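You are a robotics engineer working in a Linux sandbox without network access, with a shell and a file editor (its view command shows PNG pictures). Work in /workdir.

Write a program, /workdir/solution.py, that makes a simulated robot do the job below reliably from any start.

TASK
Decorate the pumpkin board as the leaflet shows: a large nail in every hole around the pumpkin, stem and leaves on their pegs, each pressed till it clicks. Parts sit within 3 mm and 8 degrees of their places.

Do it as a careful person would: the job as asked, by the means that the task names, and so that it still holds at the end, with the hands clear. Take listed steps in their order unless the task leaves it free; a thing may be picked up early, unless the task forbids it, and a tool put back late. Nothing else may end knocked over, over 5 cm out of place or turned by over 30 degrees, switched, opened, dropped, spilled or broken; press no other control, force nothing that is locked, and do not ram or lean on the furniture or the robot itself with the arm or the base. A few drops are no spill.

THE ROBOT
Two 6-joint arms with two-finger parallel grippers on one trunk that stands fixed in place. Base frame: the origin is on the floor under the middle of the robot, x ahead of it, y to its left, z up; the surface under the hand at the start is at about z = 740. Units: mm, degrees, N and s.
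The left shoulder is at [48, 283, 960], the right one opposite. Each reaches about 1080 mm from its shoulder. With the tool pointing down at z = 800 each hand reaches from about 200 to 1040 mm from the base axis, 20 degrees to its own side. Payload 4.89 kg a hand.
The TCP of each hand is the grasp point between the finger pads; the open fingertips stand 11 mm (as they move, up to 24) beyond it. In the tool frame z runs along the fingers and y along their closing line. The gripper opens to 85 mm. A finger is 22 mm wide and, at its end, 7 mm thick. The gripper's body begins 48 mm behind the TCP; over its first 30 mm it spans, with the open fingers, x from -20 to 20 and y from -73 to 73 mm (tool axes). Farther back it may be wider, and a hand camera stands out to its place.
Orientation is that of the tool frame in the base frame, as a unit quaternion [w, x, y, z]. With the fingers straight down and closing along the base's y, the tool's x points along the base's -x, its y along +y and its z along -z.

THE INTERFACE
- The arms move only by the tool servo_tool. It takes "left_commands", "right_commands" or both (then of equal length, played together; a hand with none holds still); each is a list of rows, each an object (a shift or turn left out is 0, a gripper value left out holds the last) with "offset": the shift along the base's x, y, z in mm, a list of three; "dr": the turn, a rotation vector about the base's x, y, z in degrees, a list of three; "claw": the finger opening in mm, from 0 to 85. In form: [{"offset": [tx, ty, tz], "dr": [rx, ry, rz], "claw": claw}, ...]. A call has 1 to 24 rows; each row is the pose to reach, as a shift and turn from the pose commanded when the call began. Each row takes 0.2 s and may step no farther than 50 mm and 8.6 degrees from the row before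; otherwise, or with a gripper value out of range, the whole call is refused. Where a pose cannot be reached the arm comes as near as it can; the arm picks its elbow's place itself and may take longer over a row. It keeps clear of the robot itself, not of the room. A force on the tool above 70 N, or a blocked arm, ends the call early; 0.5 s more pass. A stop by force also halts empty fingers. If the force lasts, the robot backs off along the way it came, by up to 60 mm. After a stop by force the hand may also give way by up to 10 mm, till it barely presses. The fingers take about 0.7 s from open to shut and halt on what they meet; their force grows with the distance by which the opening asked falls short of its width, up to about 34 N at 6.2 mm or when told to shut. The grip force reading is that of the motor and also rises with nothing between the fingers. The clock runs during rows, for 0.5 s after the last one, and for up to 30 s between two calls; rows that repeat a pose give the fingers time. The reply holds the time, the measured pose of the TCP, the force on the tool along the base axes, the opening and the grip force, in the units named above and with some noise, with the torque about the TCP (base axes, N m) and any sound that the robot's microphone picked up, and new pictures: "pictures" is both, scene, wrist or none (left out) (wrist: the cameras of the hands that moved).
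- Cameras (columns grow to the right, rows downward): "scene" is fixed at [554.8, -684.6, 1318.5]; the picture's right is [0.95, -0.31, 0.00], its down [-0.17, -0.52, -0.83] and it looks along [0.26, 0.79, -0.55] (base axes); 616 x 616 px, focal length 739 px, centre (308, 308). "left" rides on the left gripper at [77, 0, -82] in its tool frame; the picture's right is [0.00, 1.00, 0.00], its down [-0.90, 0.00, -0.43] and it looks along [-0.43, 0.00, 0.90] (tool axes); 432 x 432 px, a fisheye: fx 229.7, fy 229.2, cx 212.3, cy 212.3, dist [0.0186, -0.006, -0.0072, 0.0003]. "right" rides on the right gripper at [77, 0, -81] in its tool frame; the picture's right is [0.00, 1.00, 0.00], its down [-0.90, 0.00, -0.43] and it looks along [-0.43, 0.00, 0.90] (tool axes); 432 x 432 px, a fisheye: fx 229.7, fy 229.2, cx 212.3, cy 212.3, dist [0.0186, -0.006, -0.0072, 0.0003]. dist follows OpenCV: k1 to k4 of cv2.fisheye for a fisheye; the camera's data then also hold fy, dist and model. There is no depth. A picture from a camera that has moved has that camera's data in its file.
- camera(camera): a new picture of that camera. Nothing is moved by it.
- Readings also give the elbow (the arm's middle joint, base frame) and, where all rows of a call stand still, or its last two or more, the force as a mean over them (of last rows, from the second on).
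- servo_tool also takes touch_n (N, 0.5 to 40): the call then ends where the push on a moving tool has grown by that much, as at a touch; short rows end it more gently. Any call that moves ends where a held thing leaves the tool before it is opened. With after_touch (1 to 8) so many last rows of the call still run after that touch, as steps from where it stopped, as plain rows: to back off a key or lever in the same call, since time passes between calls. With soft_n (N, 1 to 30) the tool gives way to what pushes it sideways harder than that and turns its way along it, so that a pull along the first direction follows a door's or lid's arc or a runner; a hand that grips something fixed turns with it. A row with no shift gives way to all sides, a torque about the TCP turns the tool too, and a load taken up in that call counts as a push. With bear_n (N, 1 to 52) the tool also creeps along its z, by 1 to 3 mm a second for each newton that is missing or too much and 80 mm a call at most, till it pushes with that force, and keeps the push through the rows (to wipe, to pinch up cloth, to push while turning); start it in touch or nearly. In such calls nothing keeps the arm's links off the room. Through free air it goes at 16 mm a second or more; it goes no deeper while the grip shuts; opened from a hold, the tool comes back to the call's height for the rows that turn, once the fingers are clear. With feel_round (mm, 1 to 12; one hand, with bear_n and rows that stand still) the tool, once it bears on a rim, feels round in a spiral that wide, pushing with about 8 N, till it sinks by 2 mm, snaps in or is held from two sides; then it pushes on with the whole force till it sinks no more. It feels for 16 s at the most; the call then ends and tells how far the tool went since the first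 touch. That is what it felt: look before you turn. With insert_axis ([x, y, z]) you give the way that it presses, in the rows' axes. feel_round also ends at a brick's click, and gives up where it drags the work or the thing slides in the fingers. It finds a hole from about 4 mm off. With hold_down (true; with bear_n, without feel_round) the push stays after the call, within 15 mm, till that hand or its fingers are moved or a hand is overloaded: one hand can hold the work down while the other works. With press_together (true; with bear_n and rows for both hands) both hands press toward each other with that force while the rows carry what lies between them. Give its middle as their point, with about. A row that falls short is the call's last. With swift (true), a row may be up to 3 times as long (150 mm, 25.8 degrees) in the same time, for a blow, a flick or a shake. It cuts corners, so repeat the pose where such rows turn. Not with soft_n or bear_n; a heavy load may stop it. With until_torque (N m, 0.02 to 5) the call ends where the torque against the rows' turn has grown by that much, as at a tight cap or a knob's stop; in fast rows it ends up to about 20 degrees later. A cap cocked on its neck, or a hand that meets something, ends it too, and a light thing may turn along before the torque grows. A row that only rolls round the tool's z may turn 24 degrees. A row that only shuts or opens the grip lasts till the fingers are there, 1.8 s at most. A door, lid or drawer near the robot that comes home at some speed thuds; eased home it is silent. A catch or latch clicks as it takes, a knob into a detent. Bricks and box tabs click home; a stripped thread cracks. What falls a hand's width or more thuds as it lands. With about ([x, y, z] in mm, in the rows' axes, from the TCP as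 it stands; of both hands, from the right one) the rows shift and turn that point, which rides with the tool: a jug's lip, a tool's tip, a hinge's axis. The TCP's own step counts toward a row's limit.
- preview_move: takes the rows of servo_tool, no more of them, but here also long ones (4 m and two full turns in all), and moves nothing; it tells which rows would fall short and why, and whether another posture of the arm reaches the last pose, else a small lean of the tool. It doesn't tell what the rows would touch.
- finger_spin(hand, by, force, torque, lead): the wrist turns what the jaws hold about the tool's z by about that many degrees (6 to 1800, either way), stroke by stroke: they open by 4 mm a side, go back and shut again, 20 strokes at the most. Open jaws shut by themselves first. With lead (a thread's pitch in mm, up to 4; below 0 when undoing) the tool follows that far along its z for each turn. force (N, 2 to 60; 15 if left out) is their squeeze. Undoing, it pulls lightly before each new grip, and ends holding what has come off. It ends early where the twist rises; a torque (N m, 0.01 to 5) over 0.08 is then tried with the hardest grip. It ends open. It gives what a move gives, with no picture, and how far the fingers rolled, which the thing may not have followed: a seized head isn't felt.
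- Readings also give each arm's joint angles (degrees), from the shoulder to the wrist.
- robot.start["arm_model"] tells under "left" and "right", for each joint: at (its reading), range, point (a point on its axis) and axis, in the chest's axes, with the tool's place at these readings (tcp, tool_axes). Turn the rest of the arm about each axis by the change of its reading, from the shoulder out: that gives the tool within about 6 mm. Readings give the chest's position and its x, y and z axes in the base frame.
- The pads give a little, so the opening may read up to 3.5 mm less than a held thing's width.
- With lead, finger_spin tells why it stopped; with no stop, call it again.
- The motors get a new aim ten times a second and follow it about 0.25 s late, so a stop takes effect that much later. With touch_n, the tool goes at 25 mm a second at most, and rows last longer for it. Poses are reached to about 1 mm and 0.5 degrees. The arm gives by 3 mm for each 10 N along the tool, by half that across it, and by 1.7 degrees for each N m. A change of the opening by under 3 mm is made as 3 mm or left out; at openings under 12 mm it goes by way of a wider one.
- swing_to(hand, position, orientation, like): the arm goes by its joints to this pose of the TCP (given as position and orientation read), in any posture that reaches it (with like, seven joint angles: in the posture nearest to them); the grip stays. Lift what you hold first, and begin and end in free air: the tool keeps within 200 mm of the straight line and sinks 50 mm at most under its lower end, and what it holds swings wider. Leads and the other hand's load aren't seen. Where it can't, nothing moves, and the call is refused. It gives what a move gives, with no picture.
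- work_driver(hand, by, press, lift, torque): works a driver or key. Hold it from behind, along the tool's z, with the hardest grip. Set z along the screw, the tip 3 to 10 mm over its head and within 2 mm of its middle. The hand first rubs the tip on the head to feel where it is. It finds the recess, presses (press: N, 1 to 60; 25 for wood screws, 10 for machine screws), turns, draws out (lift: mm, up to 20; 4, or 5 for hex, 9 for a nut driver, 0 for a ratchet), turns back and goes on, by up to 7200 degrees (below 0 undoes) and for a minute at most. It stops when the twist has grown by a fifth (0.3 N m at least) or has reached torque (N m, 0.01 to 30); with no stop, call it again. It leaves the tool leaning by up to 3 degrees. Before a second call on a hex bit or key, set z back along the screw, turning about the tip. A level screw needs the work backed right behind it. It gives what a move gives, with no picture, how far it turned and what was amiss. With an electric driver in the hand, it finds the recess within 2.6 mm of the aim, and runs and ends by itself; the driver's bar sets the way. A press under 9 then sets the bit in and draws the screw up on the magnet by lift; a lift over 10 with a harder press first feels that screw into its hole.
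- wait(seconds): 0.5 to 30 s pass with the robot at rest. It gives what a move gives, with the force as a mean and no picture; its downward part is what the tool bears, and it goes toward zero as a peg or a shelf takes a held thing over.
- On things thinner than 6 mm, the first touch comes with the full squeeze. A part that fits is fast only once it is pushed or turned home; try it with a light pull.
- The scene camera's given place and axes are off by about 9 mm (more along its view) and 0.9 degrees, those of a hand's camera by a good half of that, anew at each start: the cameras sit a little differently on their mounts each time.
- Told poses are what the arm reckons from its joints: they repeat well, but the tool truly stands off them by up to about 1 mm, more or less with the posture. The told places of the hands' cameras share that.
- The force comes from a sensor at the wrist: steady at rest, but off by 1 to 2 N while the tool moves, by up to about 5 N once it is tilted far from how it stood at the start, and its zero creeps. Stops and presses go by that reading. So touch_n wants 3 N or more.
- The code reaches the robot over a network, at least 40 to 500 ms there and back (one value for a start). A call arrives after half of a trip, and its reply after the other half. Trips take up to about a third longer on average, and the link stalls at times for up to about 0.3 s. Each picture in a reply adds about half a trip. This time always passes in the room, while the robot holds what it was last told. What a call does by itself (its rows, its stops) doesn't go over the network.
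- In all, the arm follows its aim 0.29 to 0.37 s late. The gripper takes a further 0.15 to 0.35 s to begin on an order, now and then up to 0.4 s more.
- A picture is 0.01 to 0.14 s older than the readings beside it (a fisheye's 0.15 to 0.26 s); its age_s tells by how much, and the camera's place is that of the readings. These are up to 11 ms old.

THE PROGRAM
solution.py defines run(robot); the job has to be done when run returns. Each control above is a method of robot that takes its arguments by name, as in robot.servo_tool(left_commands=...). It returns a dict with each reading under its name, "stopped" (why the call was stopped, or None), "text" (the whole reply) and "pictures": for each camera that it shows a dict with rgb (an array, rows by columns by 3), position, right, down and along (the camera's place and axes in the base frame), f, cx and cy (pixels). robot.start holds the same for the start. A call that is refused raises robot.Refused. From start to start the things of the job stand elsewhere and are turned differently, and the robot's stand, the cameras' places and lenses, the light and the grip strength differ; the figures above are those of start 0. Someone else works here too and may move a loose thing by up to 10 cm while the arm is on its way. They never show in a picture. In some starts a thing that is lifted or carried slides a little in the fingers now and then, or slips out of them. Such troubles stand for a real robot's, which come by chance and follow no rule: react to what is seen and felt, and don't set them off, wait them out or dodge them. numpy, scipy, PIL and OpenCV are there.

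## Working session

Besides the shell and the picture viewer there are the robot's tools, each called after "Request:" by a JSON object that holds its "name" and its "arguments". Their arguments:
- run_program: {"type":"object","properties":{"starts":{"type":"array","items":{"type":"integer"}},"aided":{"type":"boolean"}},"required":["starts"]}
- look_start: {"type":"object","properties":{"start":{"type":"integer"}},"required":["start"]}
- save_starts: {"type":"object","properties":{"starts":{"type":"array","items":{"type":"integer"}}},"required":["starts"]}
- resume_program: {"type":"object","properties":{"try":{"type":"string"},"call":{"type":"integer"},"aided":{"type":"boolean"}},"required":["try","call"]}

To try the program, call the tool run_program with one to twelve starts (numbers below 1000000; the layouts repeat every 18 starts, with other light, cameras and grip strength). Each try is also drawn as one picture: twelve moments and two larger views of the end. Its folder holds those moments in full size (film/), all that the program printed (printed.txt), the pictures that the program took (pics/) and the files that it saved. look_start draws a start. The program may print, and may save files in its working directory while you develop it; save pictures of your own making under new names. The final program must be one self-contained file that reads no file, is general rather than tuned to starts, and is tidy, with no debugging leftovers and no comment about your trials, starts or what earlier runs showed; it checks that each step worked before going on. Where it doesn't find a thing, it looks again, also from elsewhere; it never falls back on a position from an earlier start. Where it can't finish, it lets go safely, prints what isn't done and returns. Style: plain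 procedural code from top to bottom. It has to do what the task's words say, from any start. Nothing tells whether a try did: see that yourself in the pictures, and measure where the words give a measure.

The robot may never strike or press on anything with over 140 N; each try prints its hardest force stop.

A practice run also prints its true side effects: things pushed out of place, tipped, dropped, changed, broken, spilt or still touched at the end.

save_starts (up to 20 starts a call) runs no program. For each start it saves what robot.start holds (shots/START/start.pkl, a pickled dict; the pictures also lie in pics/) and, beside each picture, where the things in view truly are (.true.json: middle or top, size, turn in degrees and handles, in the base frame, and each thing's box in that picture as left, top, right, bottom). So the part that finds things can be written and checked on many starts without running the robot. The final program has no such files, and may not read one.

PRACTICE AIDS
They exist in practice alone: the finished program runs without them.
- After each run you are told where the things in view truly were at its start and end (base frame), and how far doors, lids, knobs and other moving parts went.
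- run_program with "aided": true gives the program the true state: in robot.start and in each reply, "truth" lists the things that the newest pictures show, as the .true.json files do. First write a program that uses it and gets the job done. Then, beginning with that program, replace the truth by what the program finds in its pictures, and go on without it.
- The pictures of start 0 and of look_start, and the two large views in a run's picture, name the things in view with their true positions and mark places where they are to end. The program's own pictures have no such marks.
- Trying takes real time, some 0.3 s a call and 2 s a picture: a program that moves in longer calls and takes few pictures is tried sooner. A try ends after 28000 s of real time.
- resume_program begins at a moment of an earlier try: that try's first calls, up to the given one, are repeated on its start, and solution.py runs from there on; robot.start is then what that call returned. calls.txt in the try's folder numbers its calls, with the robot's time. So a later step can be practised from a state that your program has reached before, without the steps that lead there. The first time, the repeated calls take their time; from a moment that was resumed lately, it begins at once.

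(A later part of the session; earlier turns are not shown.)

View /workdir/v/a.png

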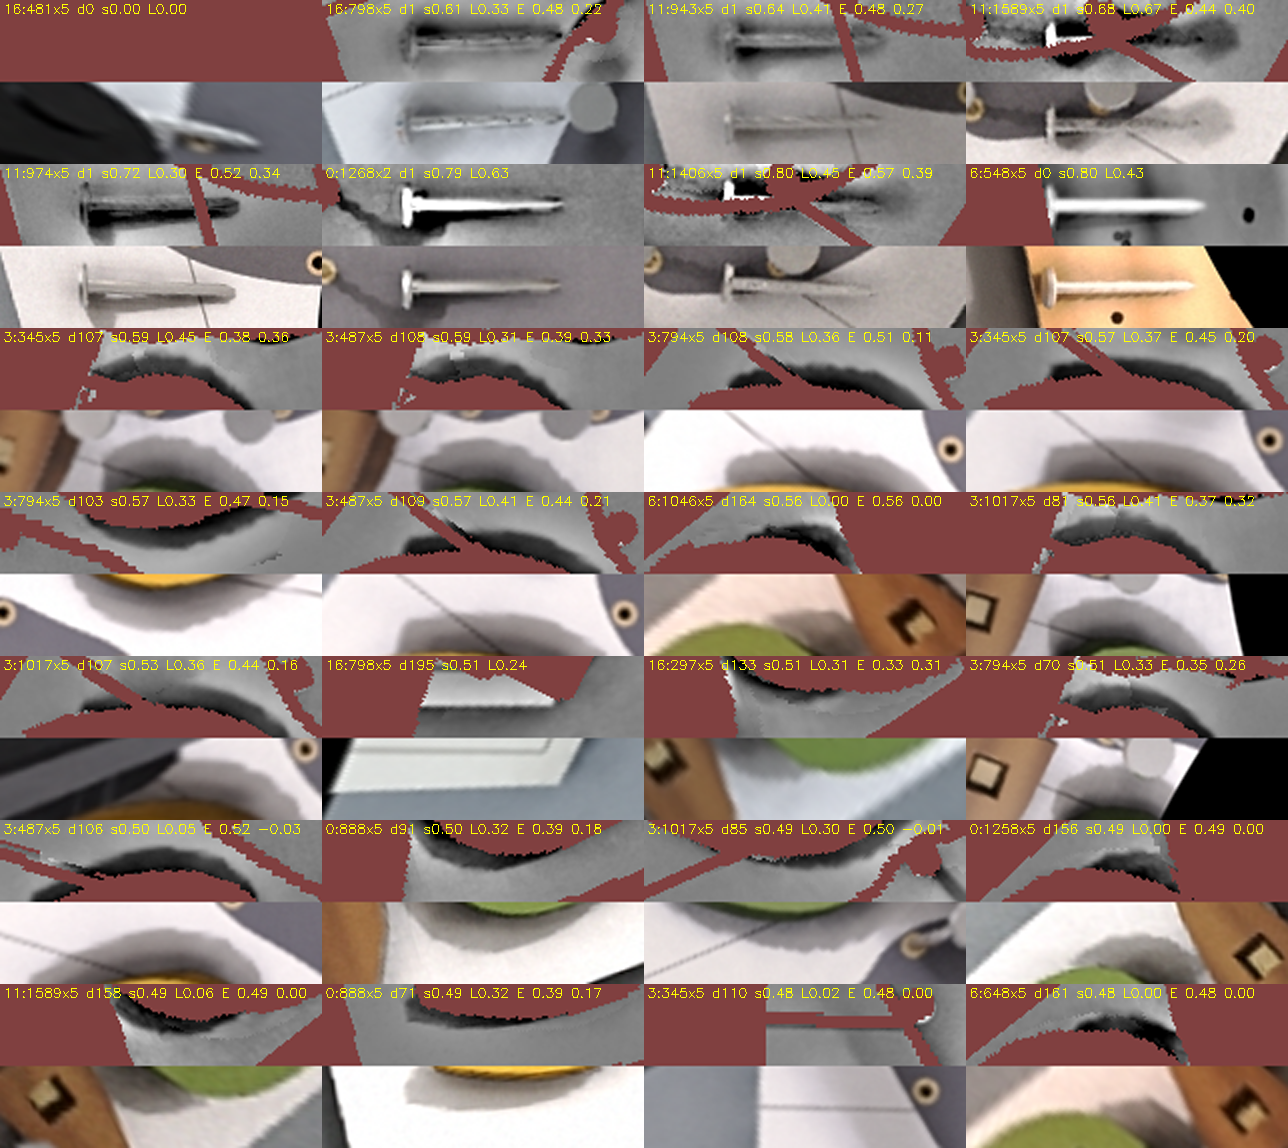

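```bash
cd /workdir; ls; ls src dev runs | head -150; wc -l src/*
```

```text
__pycache__
dev
pics
runs
shots
solution.py
src
start0
v
dev:
aloft.pkl
b.sh
base_015_start0.pkl
base_015_start11.pkl
base_015_start16.pkl
base_015_start3.pkl
base_015_start6.pkl
cal.pkl
cal1.py
cal2.py
cal7.pkl
cand0.pkl
cand1.pkl
cand10.pkl
cand11.pkl
cand12.pkl
cand13.pkl
cand14.pkl
cand15.pkl
cand16.pkl
cand17.pkl
cand2.pkl
cand3.pkl
cand4.pkl
cand5.pkl
cand6.pkl
cand7.pkl
cand8.pkl
cand9.pkl
conv.py
e1.py
e2.py
e3.py
e4.py
e5.py
e6.py
e7.py
e8.py
e9.py
hook.py
kin.py
lib.py
map0.pkl
map1.pkl
map10.pkl
map11.pkl
map12.pkl
map13.pkl
map14.pkl
map15.pkl
map16.pkl
map17.pkl
map2.pkl
map3.pkl
map4.pkl
map5.pkl
map6.pkl
map7.pkl
map8.pkl
map9.pkl
mk.sh
mont.py
obs.pkl
off.py
p8.sh
par.sh
patcha.pkl
patchb.pkl
rect1.py
t.py
t1.py
t10.py
t11.py
t12.py
t13.py
t14.py
t15.py
t16.py
t17.py
t18.py
t19.py
t2.py
t20.py
t3.py
t4.py
t5.py
t6.py
t7.py
t8.py
t9.py
tail.py
tail_drop.py
things0.pkl
things1.pkl
things10.pkl
things11.pkl
things12.pkl
things13.pkl
things14.pkl
things15.pkl
things16.pkl
things17.pkl
things2.pkl
things3.pkl
things4.pkl
things5.pkl
things6.pkl
things7.pkl
things8.pkl
things9.pkl
u1.py
u2.py
u3.py
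u4.py
u5.py
u6.py
u7.py
u8.py
u9.py
vis.py
w1.py
w10.py
w11.py
w12.py
w2.py
w3.py
w4.py
w5.py
w6.py
w7.py
w8.py
w9.py

runs:
002_start7
003_start7
004_start7
005_start7
006_start7
007_start7
008_start7
009_start7
010_start0
010_start1
010_start2
010_start3
010_start4
010_start5
010_start6
   46 src/00_head.py
  148 src/10_geom.py
  156 src/30_board.py
  204 src/40_map.py
  333 src/50_things.py
  164 src/60_plan.py
  180 src/65_grips.py
  127 src/70_arm.py
  144 src/75_survey.py
  295 src/80_act.py
   99 src/90_run.py
 1896 total
```

```bash
cd /workdir; cat src/00_head.py src/10_geom.py src/30_board.py
```

```text
"""Decorates the pumpkin board: stem, leaves, the right eight nails, then the left eight.

Units are mm, degrees and N. A hand's attitude is (yaw, tilt): yaw about the vertical, tilt about
the fingers' closing line, positive where the hand's camera goes up.
"""
from functools import lru_cache
from itertools import islice

import cv2
import numpy as np
from scipy import ndimage
from scipy.optimize import least_squares
from scipy.spatial.transform import Rotation

HANDS = ('right', 'left')
SIDE = {'right': -1, 'left': 1}
UP = np.array([0.0, 0.0, 1.0])

# The kit, in the board's frame: origin in the board's middle, the stem toward +y.
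BOARD_HALF, BOARD_THICK = 125.0, 18.0
HOLES = np.array([
    (26.75, 53.2), (58.44, 44.05), (83.4, 20.77), (96.23, -10.18), (91.62, -43.75), (75.33, -73.31),
    (45.78, -88.27), (13.99, -94.16), (-19.61, -93.68), (-51.39, -91.79), (-79.91, -73.62),
    (-96.27, -43.92), (-97.33, -10.3), (-82.4, 20.4), (-60.0, 45.38), (-27.31, 54.77)])
PLANK_LINES = (-77.0, -25.0, 25.0, 72.5)
PUMPKIN_MIDDLE = np.array([0.0, -20.0])
PUMPKIN_RADII = np.array([
    102.2, 102.0, 101.6, 100.4, 98.3, 96.0, 93.9, 92.9, 88.4, 85.3, 82.0, 82.8, 81.8, 78.4, 74.8,
    73.7, 74.9, 78.7, 83.0, 84.5, 86.6, 90.0, 93.2, 94.7, 95.7, 95.9, 96.9, 98.4, 100.7, 103.0,
    104.8, 105.7, 105.1, 104.8, 103.9, 103.2, 101.8, 99.7, 97.9, 95.5, 89.3, 89.7, 86.4, 82.1, 83.8,
    83.6, 81.5, 83.8, 87.3, 88.2, 88.3, 90.0, 94.8, 97.2, 98.3, 98.6, 99.4, 100.3, 100.9, 101.3])

PART_THICK, PEG_TALL, PEG_HALF = 12.0, 9.0, 4.0
PEGS = {'stem': np.array([-0.5, 73.4]), 'yellow leaf': np.array([-53.4, 82.3]), 'green leaf': np.array([39.6, 85.4])}
STEM_CORNERS = np.array([
    (-14.3, 60.2), (13.5, 60.2), (11.8, 76), (7.8, 93), (0.5, 106.5), (-10.8, 114.5), (-24.5, 112.3),
    (-31.3, 102.4), (-23.5, 97.5), (-16.5, 101.3), (-10.3, 95.2), (-9.7, 79)])
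LEAF_ENDS = {'yellow leaf': np.array([(-36.7, 79.5), (-99.5, 92.2)]), 'green leaf': np.array([(22.8, 81.4), (84.8, 96.0)])}
LEAF_HALF_WIDTHS = np.array([0, 8.5, 13.4, 15.8, 16.9, 16.8, 16.4, 14.5, 12.8, 10.2, 7.3, 4.0, 0])
BLOCK = np.array([(-74, -36), (74, -36), (74, 36), (-74, 36)], float)
SQUARE = np.array([(-1, -1), (1, -1), (1, 1), (-1, 1)], float)
NAIL_LENGTH, HEAD_BACK, HEAD_RADIUS, NAIL_SLOPE, NAIL_STANDS = 39.0, 19.0, 5.5, 6.0, 28.0

SURE = 0.5  # The score from which on something seen is taken for real.
S = {}  # All that is known of the robot, the table and the job so far.


# ---------------------------------------------------------------- geometry and cameras

def turn(vector):
    return Rotation.from_rotvec(np.asarray(vector, float), degrees=True).as_matrix()


def attitude(yaw, tilt):
    """The tool's axes, as columns."""
    yaw, tilt = np.broadcast_arrays(np.radians(yaw), np.radians(tilt))
    c, s, ct, st = np.cos(yaw), np.sin(yaw), np.cos(tilt), np.sin(tilt)
    rows = [-c * ct, -s, -c * st, -s * ct, c, -s * st, st, 0 * st, -ct]
    return np.stack(rows, -1).reshape(yaw.shape + (3, 3))


def wrap(angle):
    return (angle + 180) % 360 - 180


def along(heading):
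    a = np.radians(heading)
    return np.stack([np.cos(a), np.sin(a)], -1)


def heading_of(vector):
    return np.degrees(np.arctan2(vector[1], vector[0]))


def placed(pose, points):
    """Points of a thing's own frame in the base frame; pose is (x, y, yaw)."""
    c, s = along(pose[2])
    return np.asarray(points, float) @ np.array([[c, s], [-s, c]]) + pose[:2]


def at_height(points, z):
    points = np.asarray(points, float)
    return np.concatenate([points[..., :2], np.zeros_like(points[..., :1]) + np.asarray(z)[..., None]], -1)


def normals_of(outline):
    tangent = np.roll(outline, -1, 0) - np.roll(outline, 1, 0)
    return np.c_[tangent[:, 1], -tangent[:, 0]] / np.linalg.norm(tangent, axis=1)[:, None]


def edge_points(outline, spacing):
    """Points along the sides of an anticlockwise outline, with their outward normals."""
    points, normals = [], []
    for a, b in zip(outline, np.roll(outline, -1, 0)):
        length = np.linalg.norm(b - a)
        n = max(1, round(length / spacing))
        points += [a + (b - a) * (k + 0.5) / n for k in range(n)]
        normals += [np.array([b[1] - a[1], a[0] - b[0]]) / length] * n
    return np.array(points), np.array(normals)


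def camera_of(pic, mount=None):
    """The camera's place and axes, corrected for how it truly sits on its mount."""
    mount = S['mount'][pic['hand']] if mount is None else mount
    key = tuple(mount)
    if pic.get('key') != key:
        pic['key'] = key
        pic['camera'] = pic['place'] + pic['axes'] @ mount[:3], pic['axes'] @ turn(mount[3:])
    return pic['camera']


def stretch(pic, angle):
    k, a = pic['dist'], angle * angle
    return 1 + a * (k[0] + a * (k[1] + a * (k[2] + a * k[3])))


def project(pic, points, mount=None):
    place, axes = camera_of(pic, mount)
    q = (np.asarray(points, float) - place) @ axes
    r = np.hypot(q[..., 0], q[..., 1]) + 1e-9
    angle = np.minimum(np.arctan2(r, q[..., 2]), 1.45)
    s = angle * stretch(pic, angle) / r
    return np.stack([pic['cx'] + pic['f'] * s * q[..., 0], pic['cy'] + pic['fy'] * s * q[..., 1]], -1)


def sample(pic, points, layer='grey', blend=cv2.INTER_LINEAR):
    """A layer of the picture where it shows these points."""
    uv = project(pic, points).astype(np.float32)
    shape = uv.shape[:-1]
    flat = uv.reshape(-1, 2)
    padded = np.concatenate([flat, np.zeros((-len(flat) % 512, 2), np.float32)]).reshape(-1, 512, 2)
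    out = cv2.remap(pic[layer], padded, None, blend)
    return out.reshape(-1, *out.shape[2:])[:len(flat)].reshape(shape + out.shape[2:])


def visible(pic, points):
    return sample(pic, points, 'clear', cv2.INTER_NEAREST) > 0


def grid(middle, half, step):
    """A square of points; columns run along x, rows along y."""
    a = np.arange(-round(half / step), round(half / step) + 1) * step
    return np.stack(np.meshgrid(a, a), -1) + middle[:2]


def fingertip(opening):
    return np.sqrt(57.5 ** 2 - (opening / 2 - 5.5) ** 2) - 33.0


def finger_boxes(opening):
    """The fingers and their links as boxes (x0, x1, y0, y1, z0, z1) in the tool frame."""
    y, tip = opening / 2, fingertip(opening)
    boxes = [(-11, 11, y, y + 7, tip - 20, tip), (-12, 12, y, y + 13, tip - 36, tip - 20),
             (-19, 19, y, y + 16, tip - 54, tip - 36), (-14, 14, y + 10, y + 32, -95, tip - 42)]
    return boxes + [(x0, x1, -y1, -y0, z0, z1) for x0, x1, y0, y1, z0, z1 in boxes]


def corners_of(box):
    return np.array([(x, y, z) for x in box[:2] for y in box[2:4] for z in box[4:]], float)


def hull_of(pic, points):
    return cv2.convexHull(np.round(project(pic, points)).astype(np.int32))


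def prepare(raw, hand, position, axes, opening):
    """A picture with its layers, and with the fingers and the lens's rim masked."""
    rgb = np.asarray(raw['rgb'], np.float32)
    u, _, vt = np.linalg.svd(np.array([raw['right'], raw['down'], raw['along']], float).T)
    logs = np.log(cv2.GaussianBlur(rgb, (0, 0), 0.8) + 8)
    glare = np.clip((rgb.mean(2, keepdims=True) - 215) / 25, 0, 1)
    pic = dict(hand=hand, place=np.array(raw['position'], float), axes=u @ vt, rgb=rgb, grey=rgb.mean(2),
               warm=1.5 * rgb[..., 0] - 0.5 * rgb[..., 2], hue=logs[..., :2] - logs[..., 1:] + 0.04 * glare,
               tool=(position, axes), opening=opening,
               **{k: raw[k] for k in ('f', 'fy', 'cx', 'cy', 'dist')})
    mask_fingers(pic)
    return pic


def mask_fingers(pic):
    position, axes = pic['tool']
    rows, columns = np.indices(pic['grey'].shape)
    hidden = (np.hypot(columns - pic['cx'], rows - pic['cy']) > 1.08 * pic['f']).astype(np.uint8)
    hidden[[0, -1]] = hidden[:, [0, -1]] = 1
    y = pic['opening'] / 2
    shapes = [corners_of(box) for box in finger_boxes(pic['opening'])]
    shapes.append(corners_of((-25, 25, -75, 75, -90, -66)))
    for side in (-1, 1):
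        shapes.append(np.r_[corners_of((-19, 19, side * 5, side * 20, -80, -72)),
                            corners_of((-19, 19, side * y, side * (y + 16), -40, -30))])
    for shape in shapes:
        cv2.fillConvexPoly(hidden, hull_of(pic, shape @ axes.T + position), 1)
    pic['clear'] = 1 - cv2.dilate(hidden, np.ones((7, 7), np.uint8))


# ---------------------------------------------------------------- the board

PUMPKIN = PUMPKIN_MIDDLE + PUMPKIN_RADII[:, None] * along(np.arange(60) * 6.0)
PUMPKIN_NORMALS = normals_of(PUMPKIN)
RIM, RIM_NORMALS = edge_points(BOARD_HALF * SQUARE + (-0.95, 0.45), 16)
WHITE_EDGE, INTO_WHITE = np.r_[PUMPKIN, RIM], np.r_[PUMPKIN_NORMALS, -RIM_NORMALS]


def board_top(hand):
    return S['table'][hand] + BOARD_THICK


def board_template(yaw, step):
    """+1 where the board is white and -1 on the pumpkin, centred on the pumpkin."""
    half = round(125 / step)
    template = np.zeros((2 * half + 1, 2 * half + 1), np.float32)
    pose = np.array([0, 0, yaw])
    for outline, value in (((BOARD_HALF - 4) * SQUARE, 1), (PUMPKIN, -1)):
        points = placed(pose, outline - PUMPKIN_MIDDLE) / step + half
        cv2.fillPoly(template, [np.round(points * 16).astype(np.int32)], value, shift=4)
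    return template


def search_board(pics, middle, half, yaws, step=3.0):
    """The pose at which the pictures look most like the board, and the correlation there."""
    points = grid(middle, half + 125, step)
    total, weight = np.zeros(points.shape[:2], np.float32), np.zeros(points.shape[:2], np.float32)
    for pic in pics:
        surface = at_height(points, board_top(pic['hand']))
        near = (np.linalg.norm(surface - pic['place'], axis=-1) / 300).astype(np.float32) ** -8
        near *= visible(pic, surface)
        total += near * np.log(sample(pic, surface) + 10)
        weight += near
    seen = (weight > 0).astype(np.float32)
    image = total / (weight + 1e-12)
    best = (-1.0, None)
    for yaw in yaws:
        template = board_template(yaw, step)
        area = np.abs(template)
        n, t, i, ii, it = (cv2.matchTemplate(a, b, cv2.TM_CCORR) for a, b in (
            (seen, area), (seen, template), (image, area), (image * image, area), (image, template)))
        n = np.maximum(n, 1)
        spread = np.maximum(n - t * t / n, 0.25 * area.sum()) * np.maximum(ii - i * i / n, 0.01 * n)
        score = (it - i * t / n) / np.sqrt(spread)
        row, column = np.unravel_index(score.argmax(), score.shape)
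        if score[row, column] > best[0]:
            centre = points[row + len(template) // 2, column + len(template) // 2]
            best = score[row, column], np.r_[placed(np.r_[centre, yaw], -PUMPKIN_MIDDLE), yaw]
    return best[1], best[0]


def edge_offsets(pic, points, normals, z, reach, layer='grey'):
    """How far along each normal the layer rises most steeply, and by how much it rises there."""
    steps = np.arange(-reach - 2.0, reach + 2.01, 0.25)
    line = at_height(points[:, None] + steps[:, None] * normals[:, None], z)
    profile = sample(pic, line, layer, cv2.INTER_CUBIC)
    slope = ndimage.gaussian_filter1d(profile, 2.0, axis=1, order=1)
    k = 8 + slope[:, 8:-8].argmax(1)
    rows = np.arange(len(points))
    a, b, c = slope[rows, k - 1], slope[rows, k], slope[rows, k + 1]
    offset = steps[k] + 0.25 * np.clip(0.5 * (a - c) / np.minimum(a - 2 * b + c, -1e-6), -1, 1)
    rise = profile[rows, k + 8] - profile[rows, k - 8]
    return offset, np.where(visible(pic, line).all(1), rise, np.nan)


def find_ring(pic, point, reach):
    """The middle of an empty hole's ring near the point, or None."""
    step = 0.25
    r = np.linalg.norm(grid(np.zeros(2), 4.5, step), axis=-1)
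    template = cv2.GaussianBlur(np.select([r < 1.7, r < 3.3], [-0.7, 1.0]).astype(np.float32), (0, 0), 2.0)
    z = board_top(pic['hand'])
    patch = at_height(grid(point, reach + 4.5, step), z)
    match = cv2.matchTemplate(sample(pic, patch, 'warm', cv2.INTER_CUBIC), template, cv2.TM_CCOEFF_NORMED)
    row, column = np.unravel_index(match.argmax(), match.shape)
    if match[row, column] < 0.62 or min(row, column) == 0 or max(row, column) == len(match) - 1:
        return None
    around = (match[row, column - 1:column + 2], match[row - 1:row + 2, column])
    fine = np.array([0.5 * (a - c) / (a - 2 * b + c) for a, b, c in around])
    found = patch[row + len(r) // 2, column + len(r) // 2, :2] + step * fine
    return found if visible(pic, at_height(grid(found, 4, 4), z)).all() else None


def sharpness(pic, points):
    """How finely the picture resolves points of the board: 1 from close above, less from afar or aslant."""
    sight = pic['place'] - at_height(points, board_top(pic['hand']))
    return np.minimum(160 * sight[..., 2] / (sight ** 2).sum(-1), 1)


def fit_board(pic, pose, empty):
    """Fits the board to one picture by the edges of its white and the empty holes' rings; None if they disagree."""
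    on_rim = np.arange(len(WHITE_EDGE)) >= len(PUMPKIN)
    rings = {}
    for reach in (7.0, 4.0, 2.0):
        points, normals = placed(pose, WHITE_EDGE), placed(np.r_[0, 0, pose[2]], INTO_WHITE)
        offset, rise = edge_offsets(pic, points, normals, board_top(pic['hand']), reach)
        weight = sharpness(pic, points) * np.where(on_rim, 0.7, 1)
        rise[on_rim & (((pic['place'][:2] - points) * normals).sum(1) < 0) | (weight < 0.12)] = np.nan
        good = np.nan_to_num(rise) > 25
        if good.sum() < 16:
            return None
        target = points + offset[:, None] * normals
        if reach == 2.0:
            rings = {k: find_ring(pic, placed(pose, HOLES[k]), 2.5) for k in empty}
            rings = {k: ring for k, ring in rings.items() if ring is not None}
        start = pose

        def misfit(p):
            edges = (weight * ((placed(p, WHITE_EDGE) - target) * normals).sum(1))[good]
            holes = [4 * sharpness(pic, ring) * (placed(p, HOLES[k]) - ring) for k, ring in rings.items()]
            return np.concatenate([edges, *holes, 0.02 * (p - start)])

        fit = least_squares(misfit, pose, loss='cauchy' if reach < 5 else 'soft_l1', f_scale=0.6)
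        pose = fit.x
    agreeing = np.abs(fit.fun[:good.sum()]) < np.minimum(0.6, 1.5 * weight[good])
    firmness = np.linalg.svd(normals[good][agreeing], compute_uv=False)
    return pose if agreeing.sum() >= max(16, 0.6 * np.isfinite(rise).sum()) and firmness[1] > 2 else None


def track_board(pic, pose, empty, reach=24):
    """Like fit_board, from a rougher pose."""
    fit = fit_board(pic, pose, empty)
    if fit is None or np.abs(fit - pose).max() > 3:
        yaws = pose[2] + np.arange(-12, 13, 3.0)
        rough, _ = search_board([pic], placed(pose, PUMPKIN_MIDDLE), reach, yaws, 2.0)
        fit = fit_board(pic, rough, empty)
    return fit


def adjust_mount(hand, pics, pose):
    """Finds how the hand's camera sits, the table's height and the board's pose from views of the rings."""
    yaws = pose[2] + np.arange(-9, 10, 3.0)
    poses = [search_board([pic], placed(pose, PUMPKIN_MIDDLE), 30, yaws, 2.0)[0] for pic in pics]
    for reach in (10, 6, 3):
        views = []
        for pic, guess in zip(pics, poses):
            rings = {i: find_ring(pic, placed(guess, hole), reach) for i, hole in enumerate(HOLES)}
            rings = {i: ring for i, ring in rings.items() if ring is not None}
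            if len(rings) >= 3:
                seen = project(pic, at_height(np.array(list(rings.values())), board_top(hand)))
                views.append((pic, HOLES[list(rings)], seen))
        if len(views) < min(5, len(pics)):
            return None

        def misfit(x):
            gaps = [project(pic, at_height(placed(x[6:9], holes), x[9] + BOARD_THICK), x[:6]) - seen
                    for pic, holes, seen in views]
            return np.r_[np.concatenate(gaps).ravel(), 0.02 * x[:3], 0.2 * x[3:6]]

        fit = least_squares(misfit, np.r_[S['mount'][hand], pose, S['table'][hand]], loss='soft_l1', f_scale=0.3)
        S['mount'][hand], pose, S['table'][hand] = fit.x[:6], fit.x[6:9], fit.x[9]
        poses = [pose] * len(pics)
        for pic in pics:
            mask_fingers(pic)
    return pose if np.percentile(np.abs(fit.fun), 90) < 0.8 else None
```

```bash
cd /workdir; cat src/40_map.py
```

```text
# ---------------------------------------------------------------- the table and what stands on it

CORNER, CELLS = np.array([280.0, -780.0]), (1600, 1000)
TALL, WALL, LEAFLET_LEAN = 270.0, 2000.0, 27.0


def cells(step):
    """The middle of every step-th cell of the table's map, which has one cell to the mm."""
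    return np.stack(np.meshgrid(np.arange(0, CELLS[1], step), np.arange(0, CELLS[0], step)), -1) + CORNER


def enlarge(layer, step):
    shift = np.array([[step, 0, 0], [0, step, 0]], np.float32)
    return cv2.warpAffine(layer.astype(np.float32), shift, CELLS[::-1], borderMode=cv2.BORDER_REPLICATE)


def lookup(layer, points):
    k = np.round(np.asarray(points)[..., :2] - CORNER).astype(int)
    return layer[np.clip(k[..., 1], 0, CELLS[0] - 1), np.clip(k[..., 0], 0, CELLS[1] - 1)]


def paint(layer, outline, value, margin=0):
    points = [np.round((outline - CORNER) * 16).astype(np.int32)]
    cv2.fillPoly(layer, points, value, shift=4)
    if margin:
        cv2.polylines(layer, points, True, value, 2 * margin, shift=4)


def grown(layer, radius):
    return cv2.dilate(layer, cv2.getStructuringElement(cv2.MORPH_ELLIPSE, (2 * radius + 1, 2 * radius + 1)))


def learn_table_hue(hand, pics):
    """The table is the bluest large thing in view; all hues are measured from it."""
    hues = np.concatenate([pic['hue'][::4, ::4][pic['clear'][::4, ::4] > 0] for pic in pics])
    S['table hue'][hand] = np.median(hues[hues.sum(1) < np.median(hues.sum(1))], 0)


def hue_at(pic, points):
    return sample(pic, points, 'hue') - S['table hue'][pic['hand']]


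def view_weight(pic, points):
    """Near views from straight above count most."""
    distance = np.linalg.norm(points - pic['place'], axis=-1)
    return visible(pic, points) * (distance / 200) ** -4 * (np.abs(pic['place'][2] - points[..., 2]) / distance) ** 6


def hue_mosaic(pics, points, height):
    total, weight = np.zeros(points.shape[:-1] + (2,)), np.zeros(points.shape[:-1])
    for pic in pics:
        near = np.linalg.norm(points - pic['place'][:2], axis=-1) < 1.5 * (pic['place'][2] - S['table'][pic['hand']])
        if near.any():
            surface = at_height(points, S['table'][pic['hand']] + height)[near]
            w = view_weight(pic, surface) ** 2
            total[near] += w[:, None] * hue_at(pic, surface)
            weight[near] += w
    return (total / (weight[..., None] + 1e-30)).astype(np.float32), weight > 0


def carve(pics, bare, step):
    """For each cell, the height from which on some view shows the bare table behind it."""
    points = cells(step)
    covered = (lookup(bare, points) == 0) & (lookup(grown(bare, 120), points) > 0)
    levels = np.r_[np.arange(4, 60, 6.0), np.arange(64, TALL, 12.0)]
    column = np.repeat(points[covered][:, None], len(levels), 1)
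    free = np.zeros(column.shape[:2], bool)
    open_table = cv2.erode(bare, np.ones((5, 5)))
    for pic in pics:
        table = S['table'][pic['hand']]
        near = np.linalg.norm(column[:, 0] - pic['place'][:2], axis=1) < 420
        spots = at_height(column[near], table + levels)
        drop = pic['place'][2] - spots[..., 2:]
        behind = pic['place'] + (spots - pic['place']) * (pic['place'][2] - table) / np.maximum(drop, 1)
        free[near] |= (visible(pic, spots) & (drop[..., 0] > 20) & (lookup(open_table, behind) > 0)
                       & (hue_at(pic, spots).sum(-1) < 0.05))
    free = free[:, :-2] & free[:, 1:-1] & free[:, 2:]
    heights = np.where(lookup(bare, points) > 0, 0, TALL).astype(np.float32)
    heights[covered] = np.where(free.any(1), levels[free.argmax(1)], TALL)
    tall = grown(np.where(heights > 80, cv2.medianBlur(heights, 3), 0), 4)
    return enlarge(np.where(heights > 0, np.maximum(heights, tall), 0), step)


def match_outline(likeness, allowed, points, outline, yaws):
    """Where the outline best encloses the likeness, within the allowed cells: pose and score."""
    inside, outside = (likeness * allowed).astype(np.float32), likeness.astype(np.float32)
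    step = points[0, 1, 0] - points[0, 0, 0]
    half = int(np.linalg.norm(outline, axis=1).max() / step) + 6
    best = (np.zeros(3), -1.0)
    for yaw in yaws:
        body = np.zeros((2 * half + 1, 2 * half + 1), np.float32)
        corners = placed(np.array([0, 0, yaw]), outline) / step + half
        cv2.fillPoly(body, [np.round(corners * 16).astype(np.int32)], 1, shift=4)
        band = grown(body, round(8 / step)) - body
        body = cv2.erode(body, np.ones((2, 2)))
        score = cv2.filter2D(inside, -1, body / body.sum()) - cv2.filter2D(outside, -1, band / band.sum())
        row, column = np.unravel_index(score.argmax(), score.shape)
        if score[row, column] > best[1]:
            best = np.r_[points[row, column], yaw], score[row, column]
    return best


def fit_outline(pics, outline, pose, foot, thick, spacing, reaches=(4.0, 2.5, 1.5)):
    """Fits a flat coloured thing's silhouette; returns the pose and the share of its edge that agrees."""
    points, normals = edge_points(outline, spacing)
    for pic in pics:
        red, green, blue = np.moveaxis(pic['rgb'], -1, 0)
        balance = np.exp(S['table hue'][pic['hand']])
        pic['pale'] = blue * balance[1] - (green + red / balance[0]) / 2
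    for reach in reaches:
        where, out = placed(pose, points), placed(np.r_[0, 0, pose[2]], normals)
        targets, in_view = [], 0
        for pic in pics:
            facing = ((pic['place'][:2] - where) * out).sum(1) > 0
            z = S['table'][pic['hand']] + foot + np.where(facing, 0, thick)
            offset, rise = edge_offsets(pic, where, out, z[:, None], reach, 'pale')
            in_view += np.isfinite(rise).sum()
            good = np.flatnonzero(np.nan_to_num(rise) > 4)
            targets.append((good, where[good] + offset[good, None] * out[good], np.where(facing[good], 0.6, 1.0)))
        index, target, weight = (np.concatenate(column) for column in zip(*targets))
        if len(index) < 8:
            return pose, 0.0
        start = pose
        fit = least_squares(lambda p: np.r_[weight * ((placed(p, points[index]) - target) * out[index]).sum(1),
                                            0.05 * (p - start)], pose, loss='cauchy', f_scale=0.25 * reach)
        pose = fit.x
    return pose, (np.abs(fit.fun[:-3]) < 0.8).sum() / in_view


def find_blocks(pics, heights):
    """The flat wooden blocks, which are as thick as the board."""
    points = cells(3)
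    hue, _ = hue_mosaic(pics, points, BOARD_THICK)
    wood, allowed = np.clip(hue.sum(-1) / 0.1 - 1.2, 0, 1), lookup(heights, points) < 130
    blocks = []
    for _ in range(4):
        pose, score = match_outline(wood, allowed, points, BLOCK, np.arange(0, 180, 6.0))
        if score < 0.45:
            break
        near = sorted(pics, key=lambda pic: np.linalg.norm(pic['place'][:2] - pose[:2]))[:8]
        pose, agreement = fit_outline(near, BLOCK, pose, 0, BOARD_THICK, 8, (6.0, 3.0, 2.0))
        if agreement > 0.5:
            blocks.append(pose)
        allowed &= np.linalg.norm(points - pose[:2], axis=-1) > 60
    return blocks


def slabs():
    """The board and the blocks, each as its pose and outline."""
    return [(S['board'], BOARD_HALF * SQUARE)] + [(pose, BLOCK) for pose in S['blocks']]


def lean_leaflet(heights):
    """No view gets behind the leaflet, so it is mapped as a wall; it truly leans back from its foot."""
    first = int(S['board'][0] - CORNER[0])
    tall = heights[:, first:] >= TALL - 1
    foot = first + tall.argmax(1)
    labels, _ = ndimage.label(tall.any(1) & (np.abs(foot - foot[int(S['board'][1] - CORNER[1])]) < 20))
    rows = labels == labels[int(S['board'][1] - CORNER[1])]
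    if 330 < rows.sum() < 520:
        depth = np.arange(CELLS[1]) - np.percentile(foot[rows], 20) + 6
        region = np.ix_(ndimage.binary_dilation(rows, iterations=25), depth > -20)
        heights[region] = np.minimum(heights[region], np.maximum(depth[depth > -20], 0) / np.tan(np.radians(LEAFLET_LEAN)))


def table_edges(bare):
    """The map's columns of the table's front and back edges and the row of its left edge; walls stand at the last two."""
    rows = bare[bare.any(1)]
    fronts, backs = rows.argmax(1), CELLS[1] - rows[:, ::-1].argmax(1)
    front = int(np.median(fronts))
    left = np.percentile(CELLS[0] - bare[::-1, front + 40:front + 540].argmax(0), 35)
    return front, int(np.median(backs[backs >= np.percentile(backs, 80)])), int(left)


def map_table(pics):
    """Maps the table's extent, the blocks, and the height of everything that isn't part of the job."""
    hue, seen = hue_mosaic(pics, cells(2), 0)
    covered = ((cv2.GaussianBlur(hue.sum(-1), (0, 0), 1) > 0.06) | ~seen).astype(np.uint8)
    covered = enlarge(cv2.morphologyEx(covered, cv2.MORPH_OPEN, np.ones((4, 4))), 2)
    labels, _ = ndimage.label(covered < 0.5)
    bare = (labels == 1 + np.bincount(labels.ravel())[1:].argmax()).astype(np.uint8)
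    paint(bare, placed(S['board'], BOARD_HALF * SQUARE), 0)
    heights = carve(pics, bare, 4)
    S['blocks'] = find_blocks(pics, heights)
    for pose, outline in slabs():
        paint(heights, placed(pose, outline), 0, 22)
    lean_leaflet(heights)
    front, back, left = table_edges(bare)
    S['front'], S['left'] = CORNER + (front, left)
    heights[:, :front + 27] = 0
    heights[left + 5:] = heights[:, back + 5:] = WALL
    S['others'] = heights
    S['foreign'] = cv2.morphologyEx((heights > 0).astype(np.uint8), cv2.MORPH_OPEN,
                                    cv2.getStructuringElement(cv2.MORPH_ELLIPSE, (55, 55)))


def supports(margin=0):
    """The height of the flat surface under each cell: the table, the board or a block."""
    layer = np.zeros(CELLS, np.float32)
    for pose, outline in slabs():
        paint(layer, placed(pose, outline), BOARD_THICK, margin)
    return layer
```

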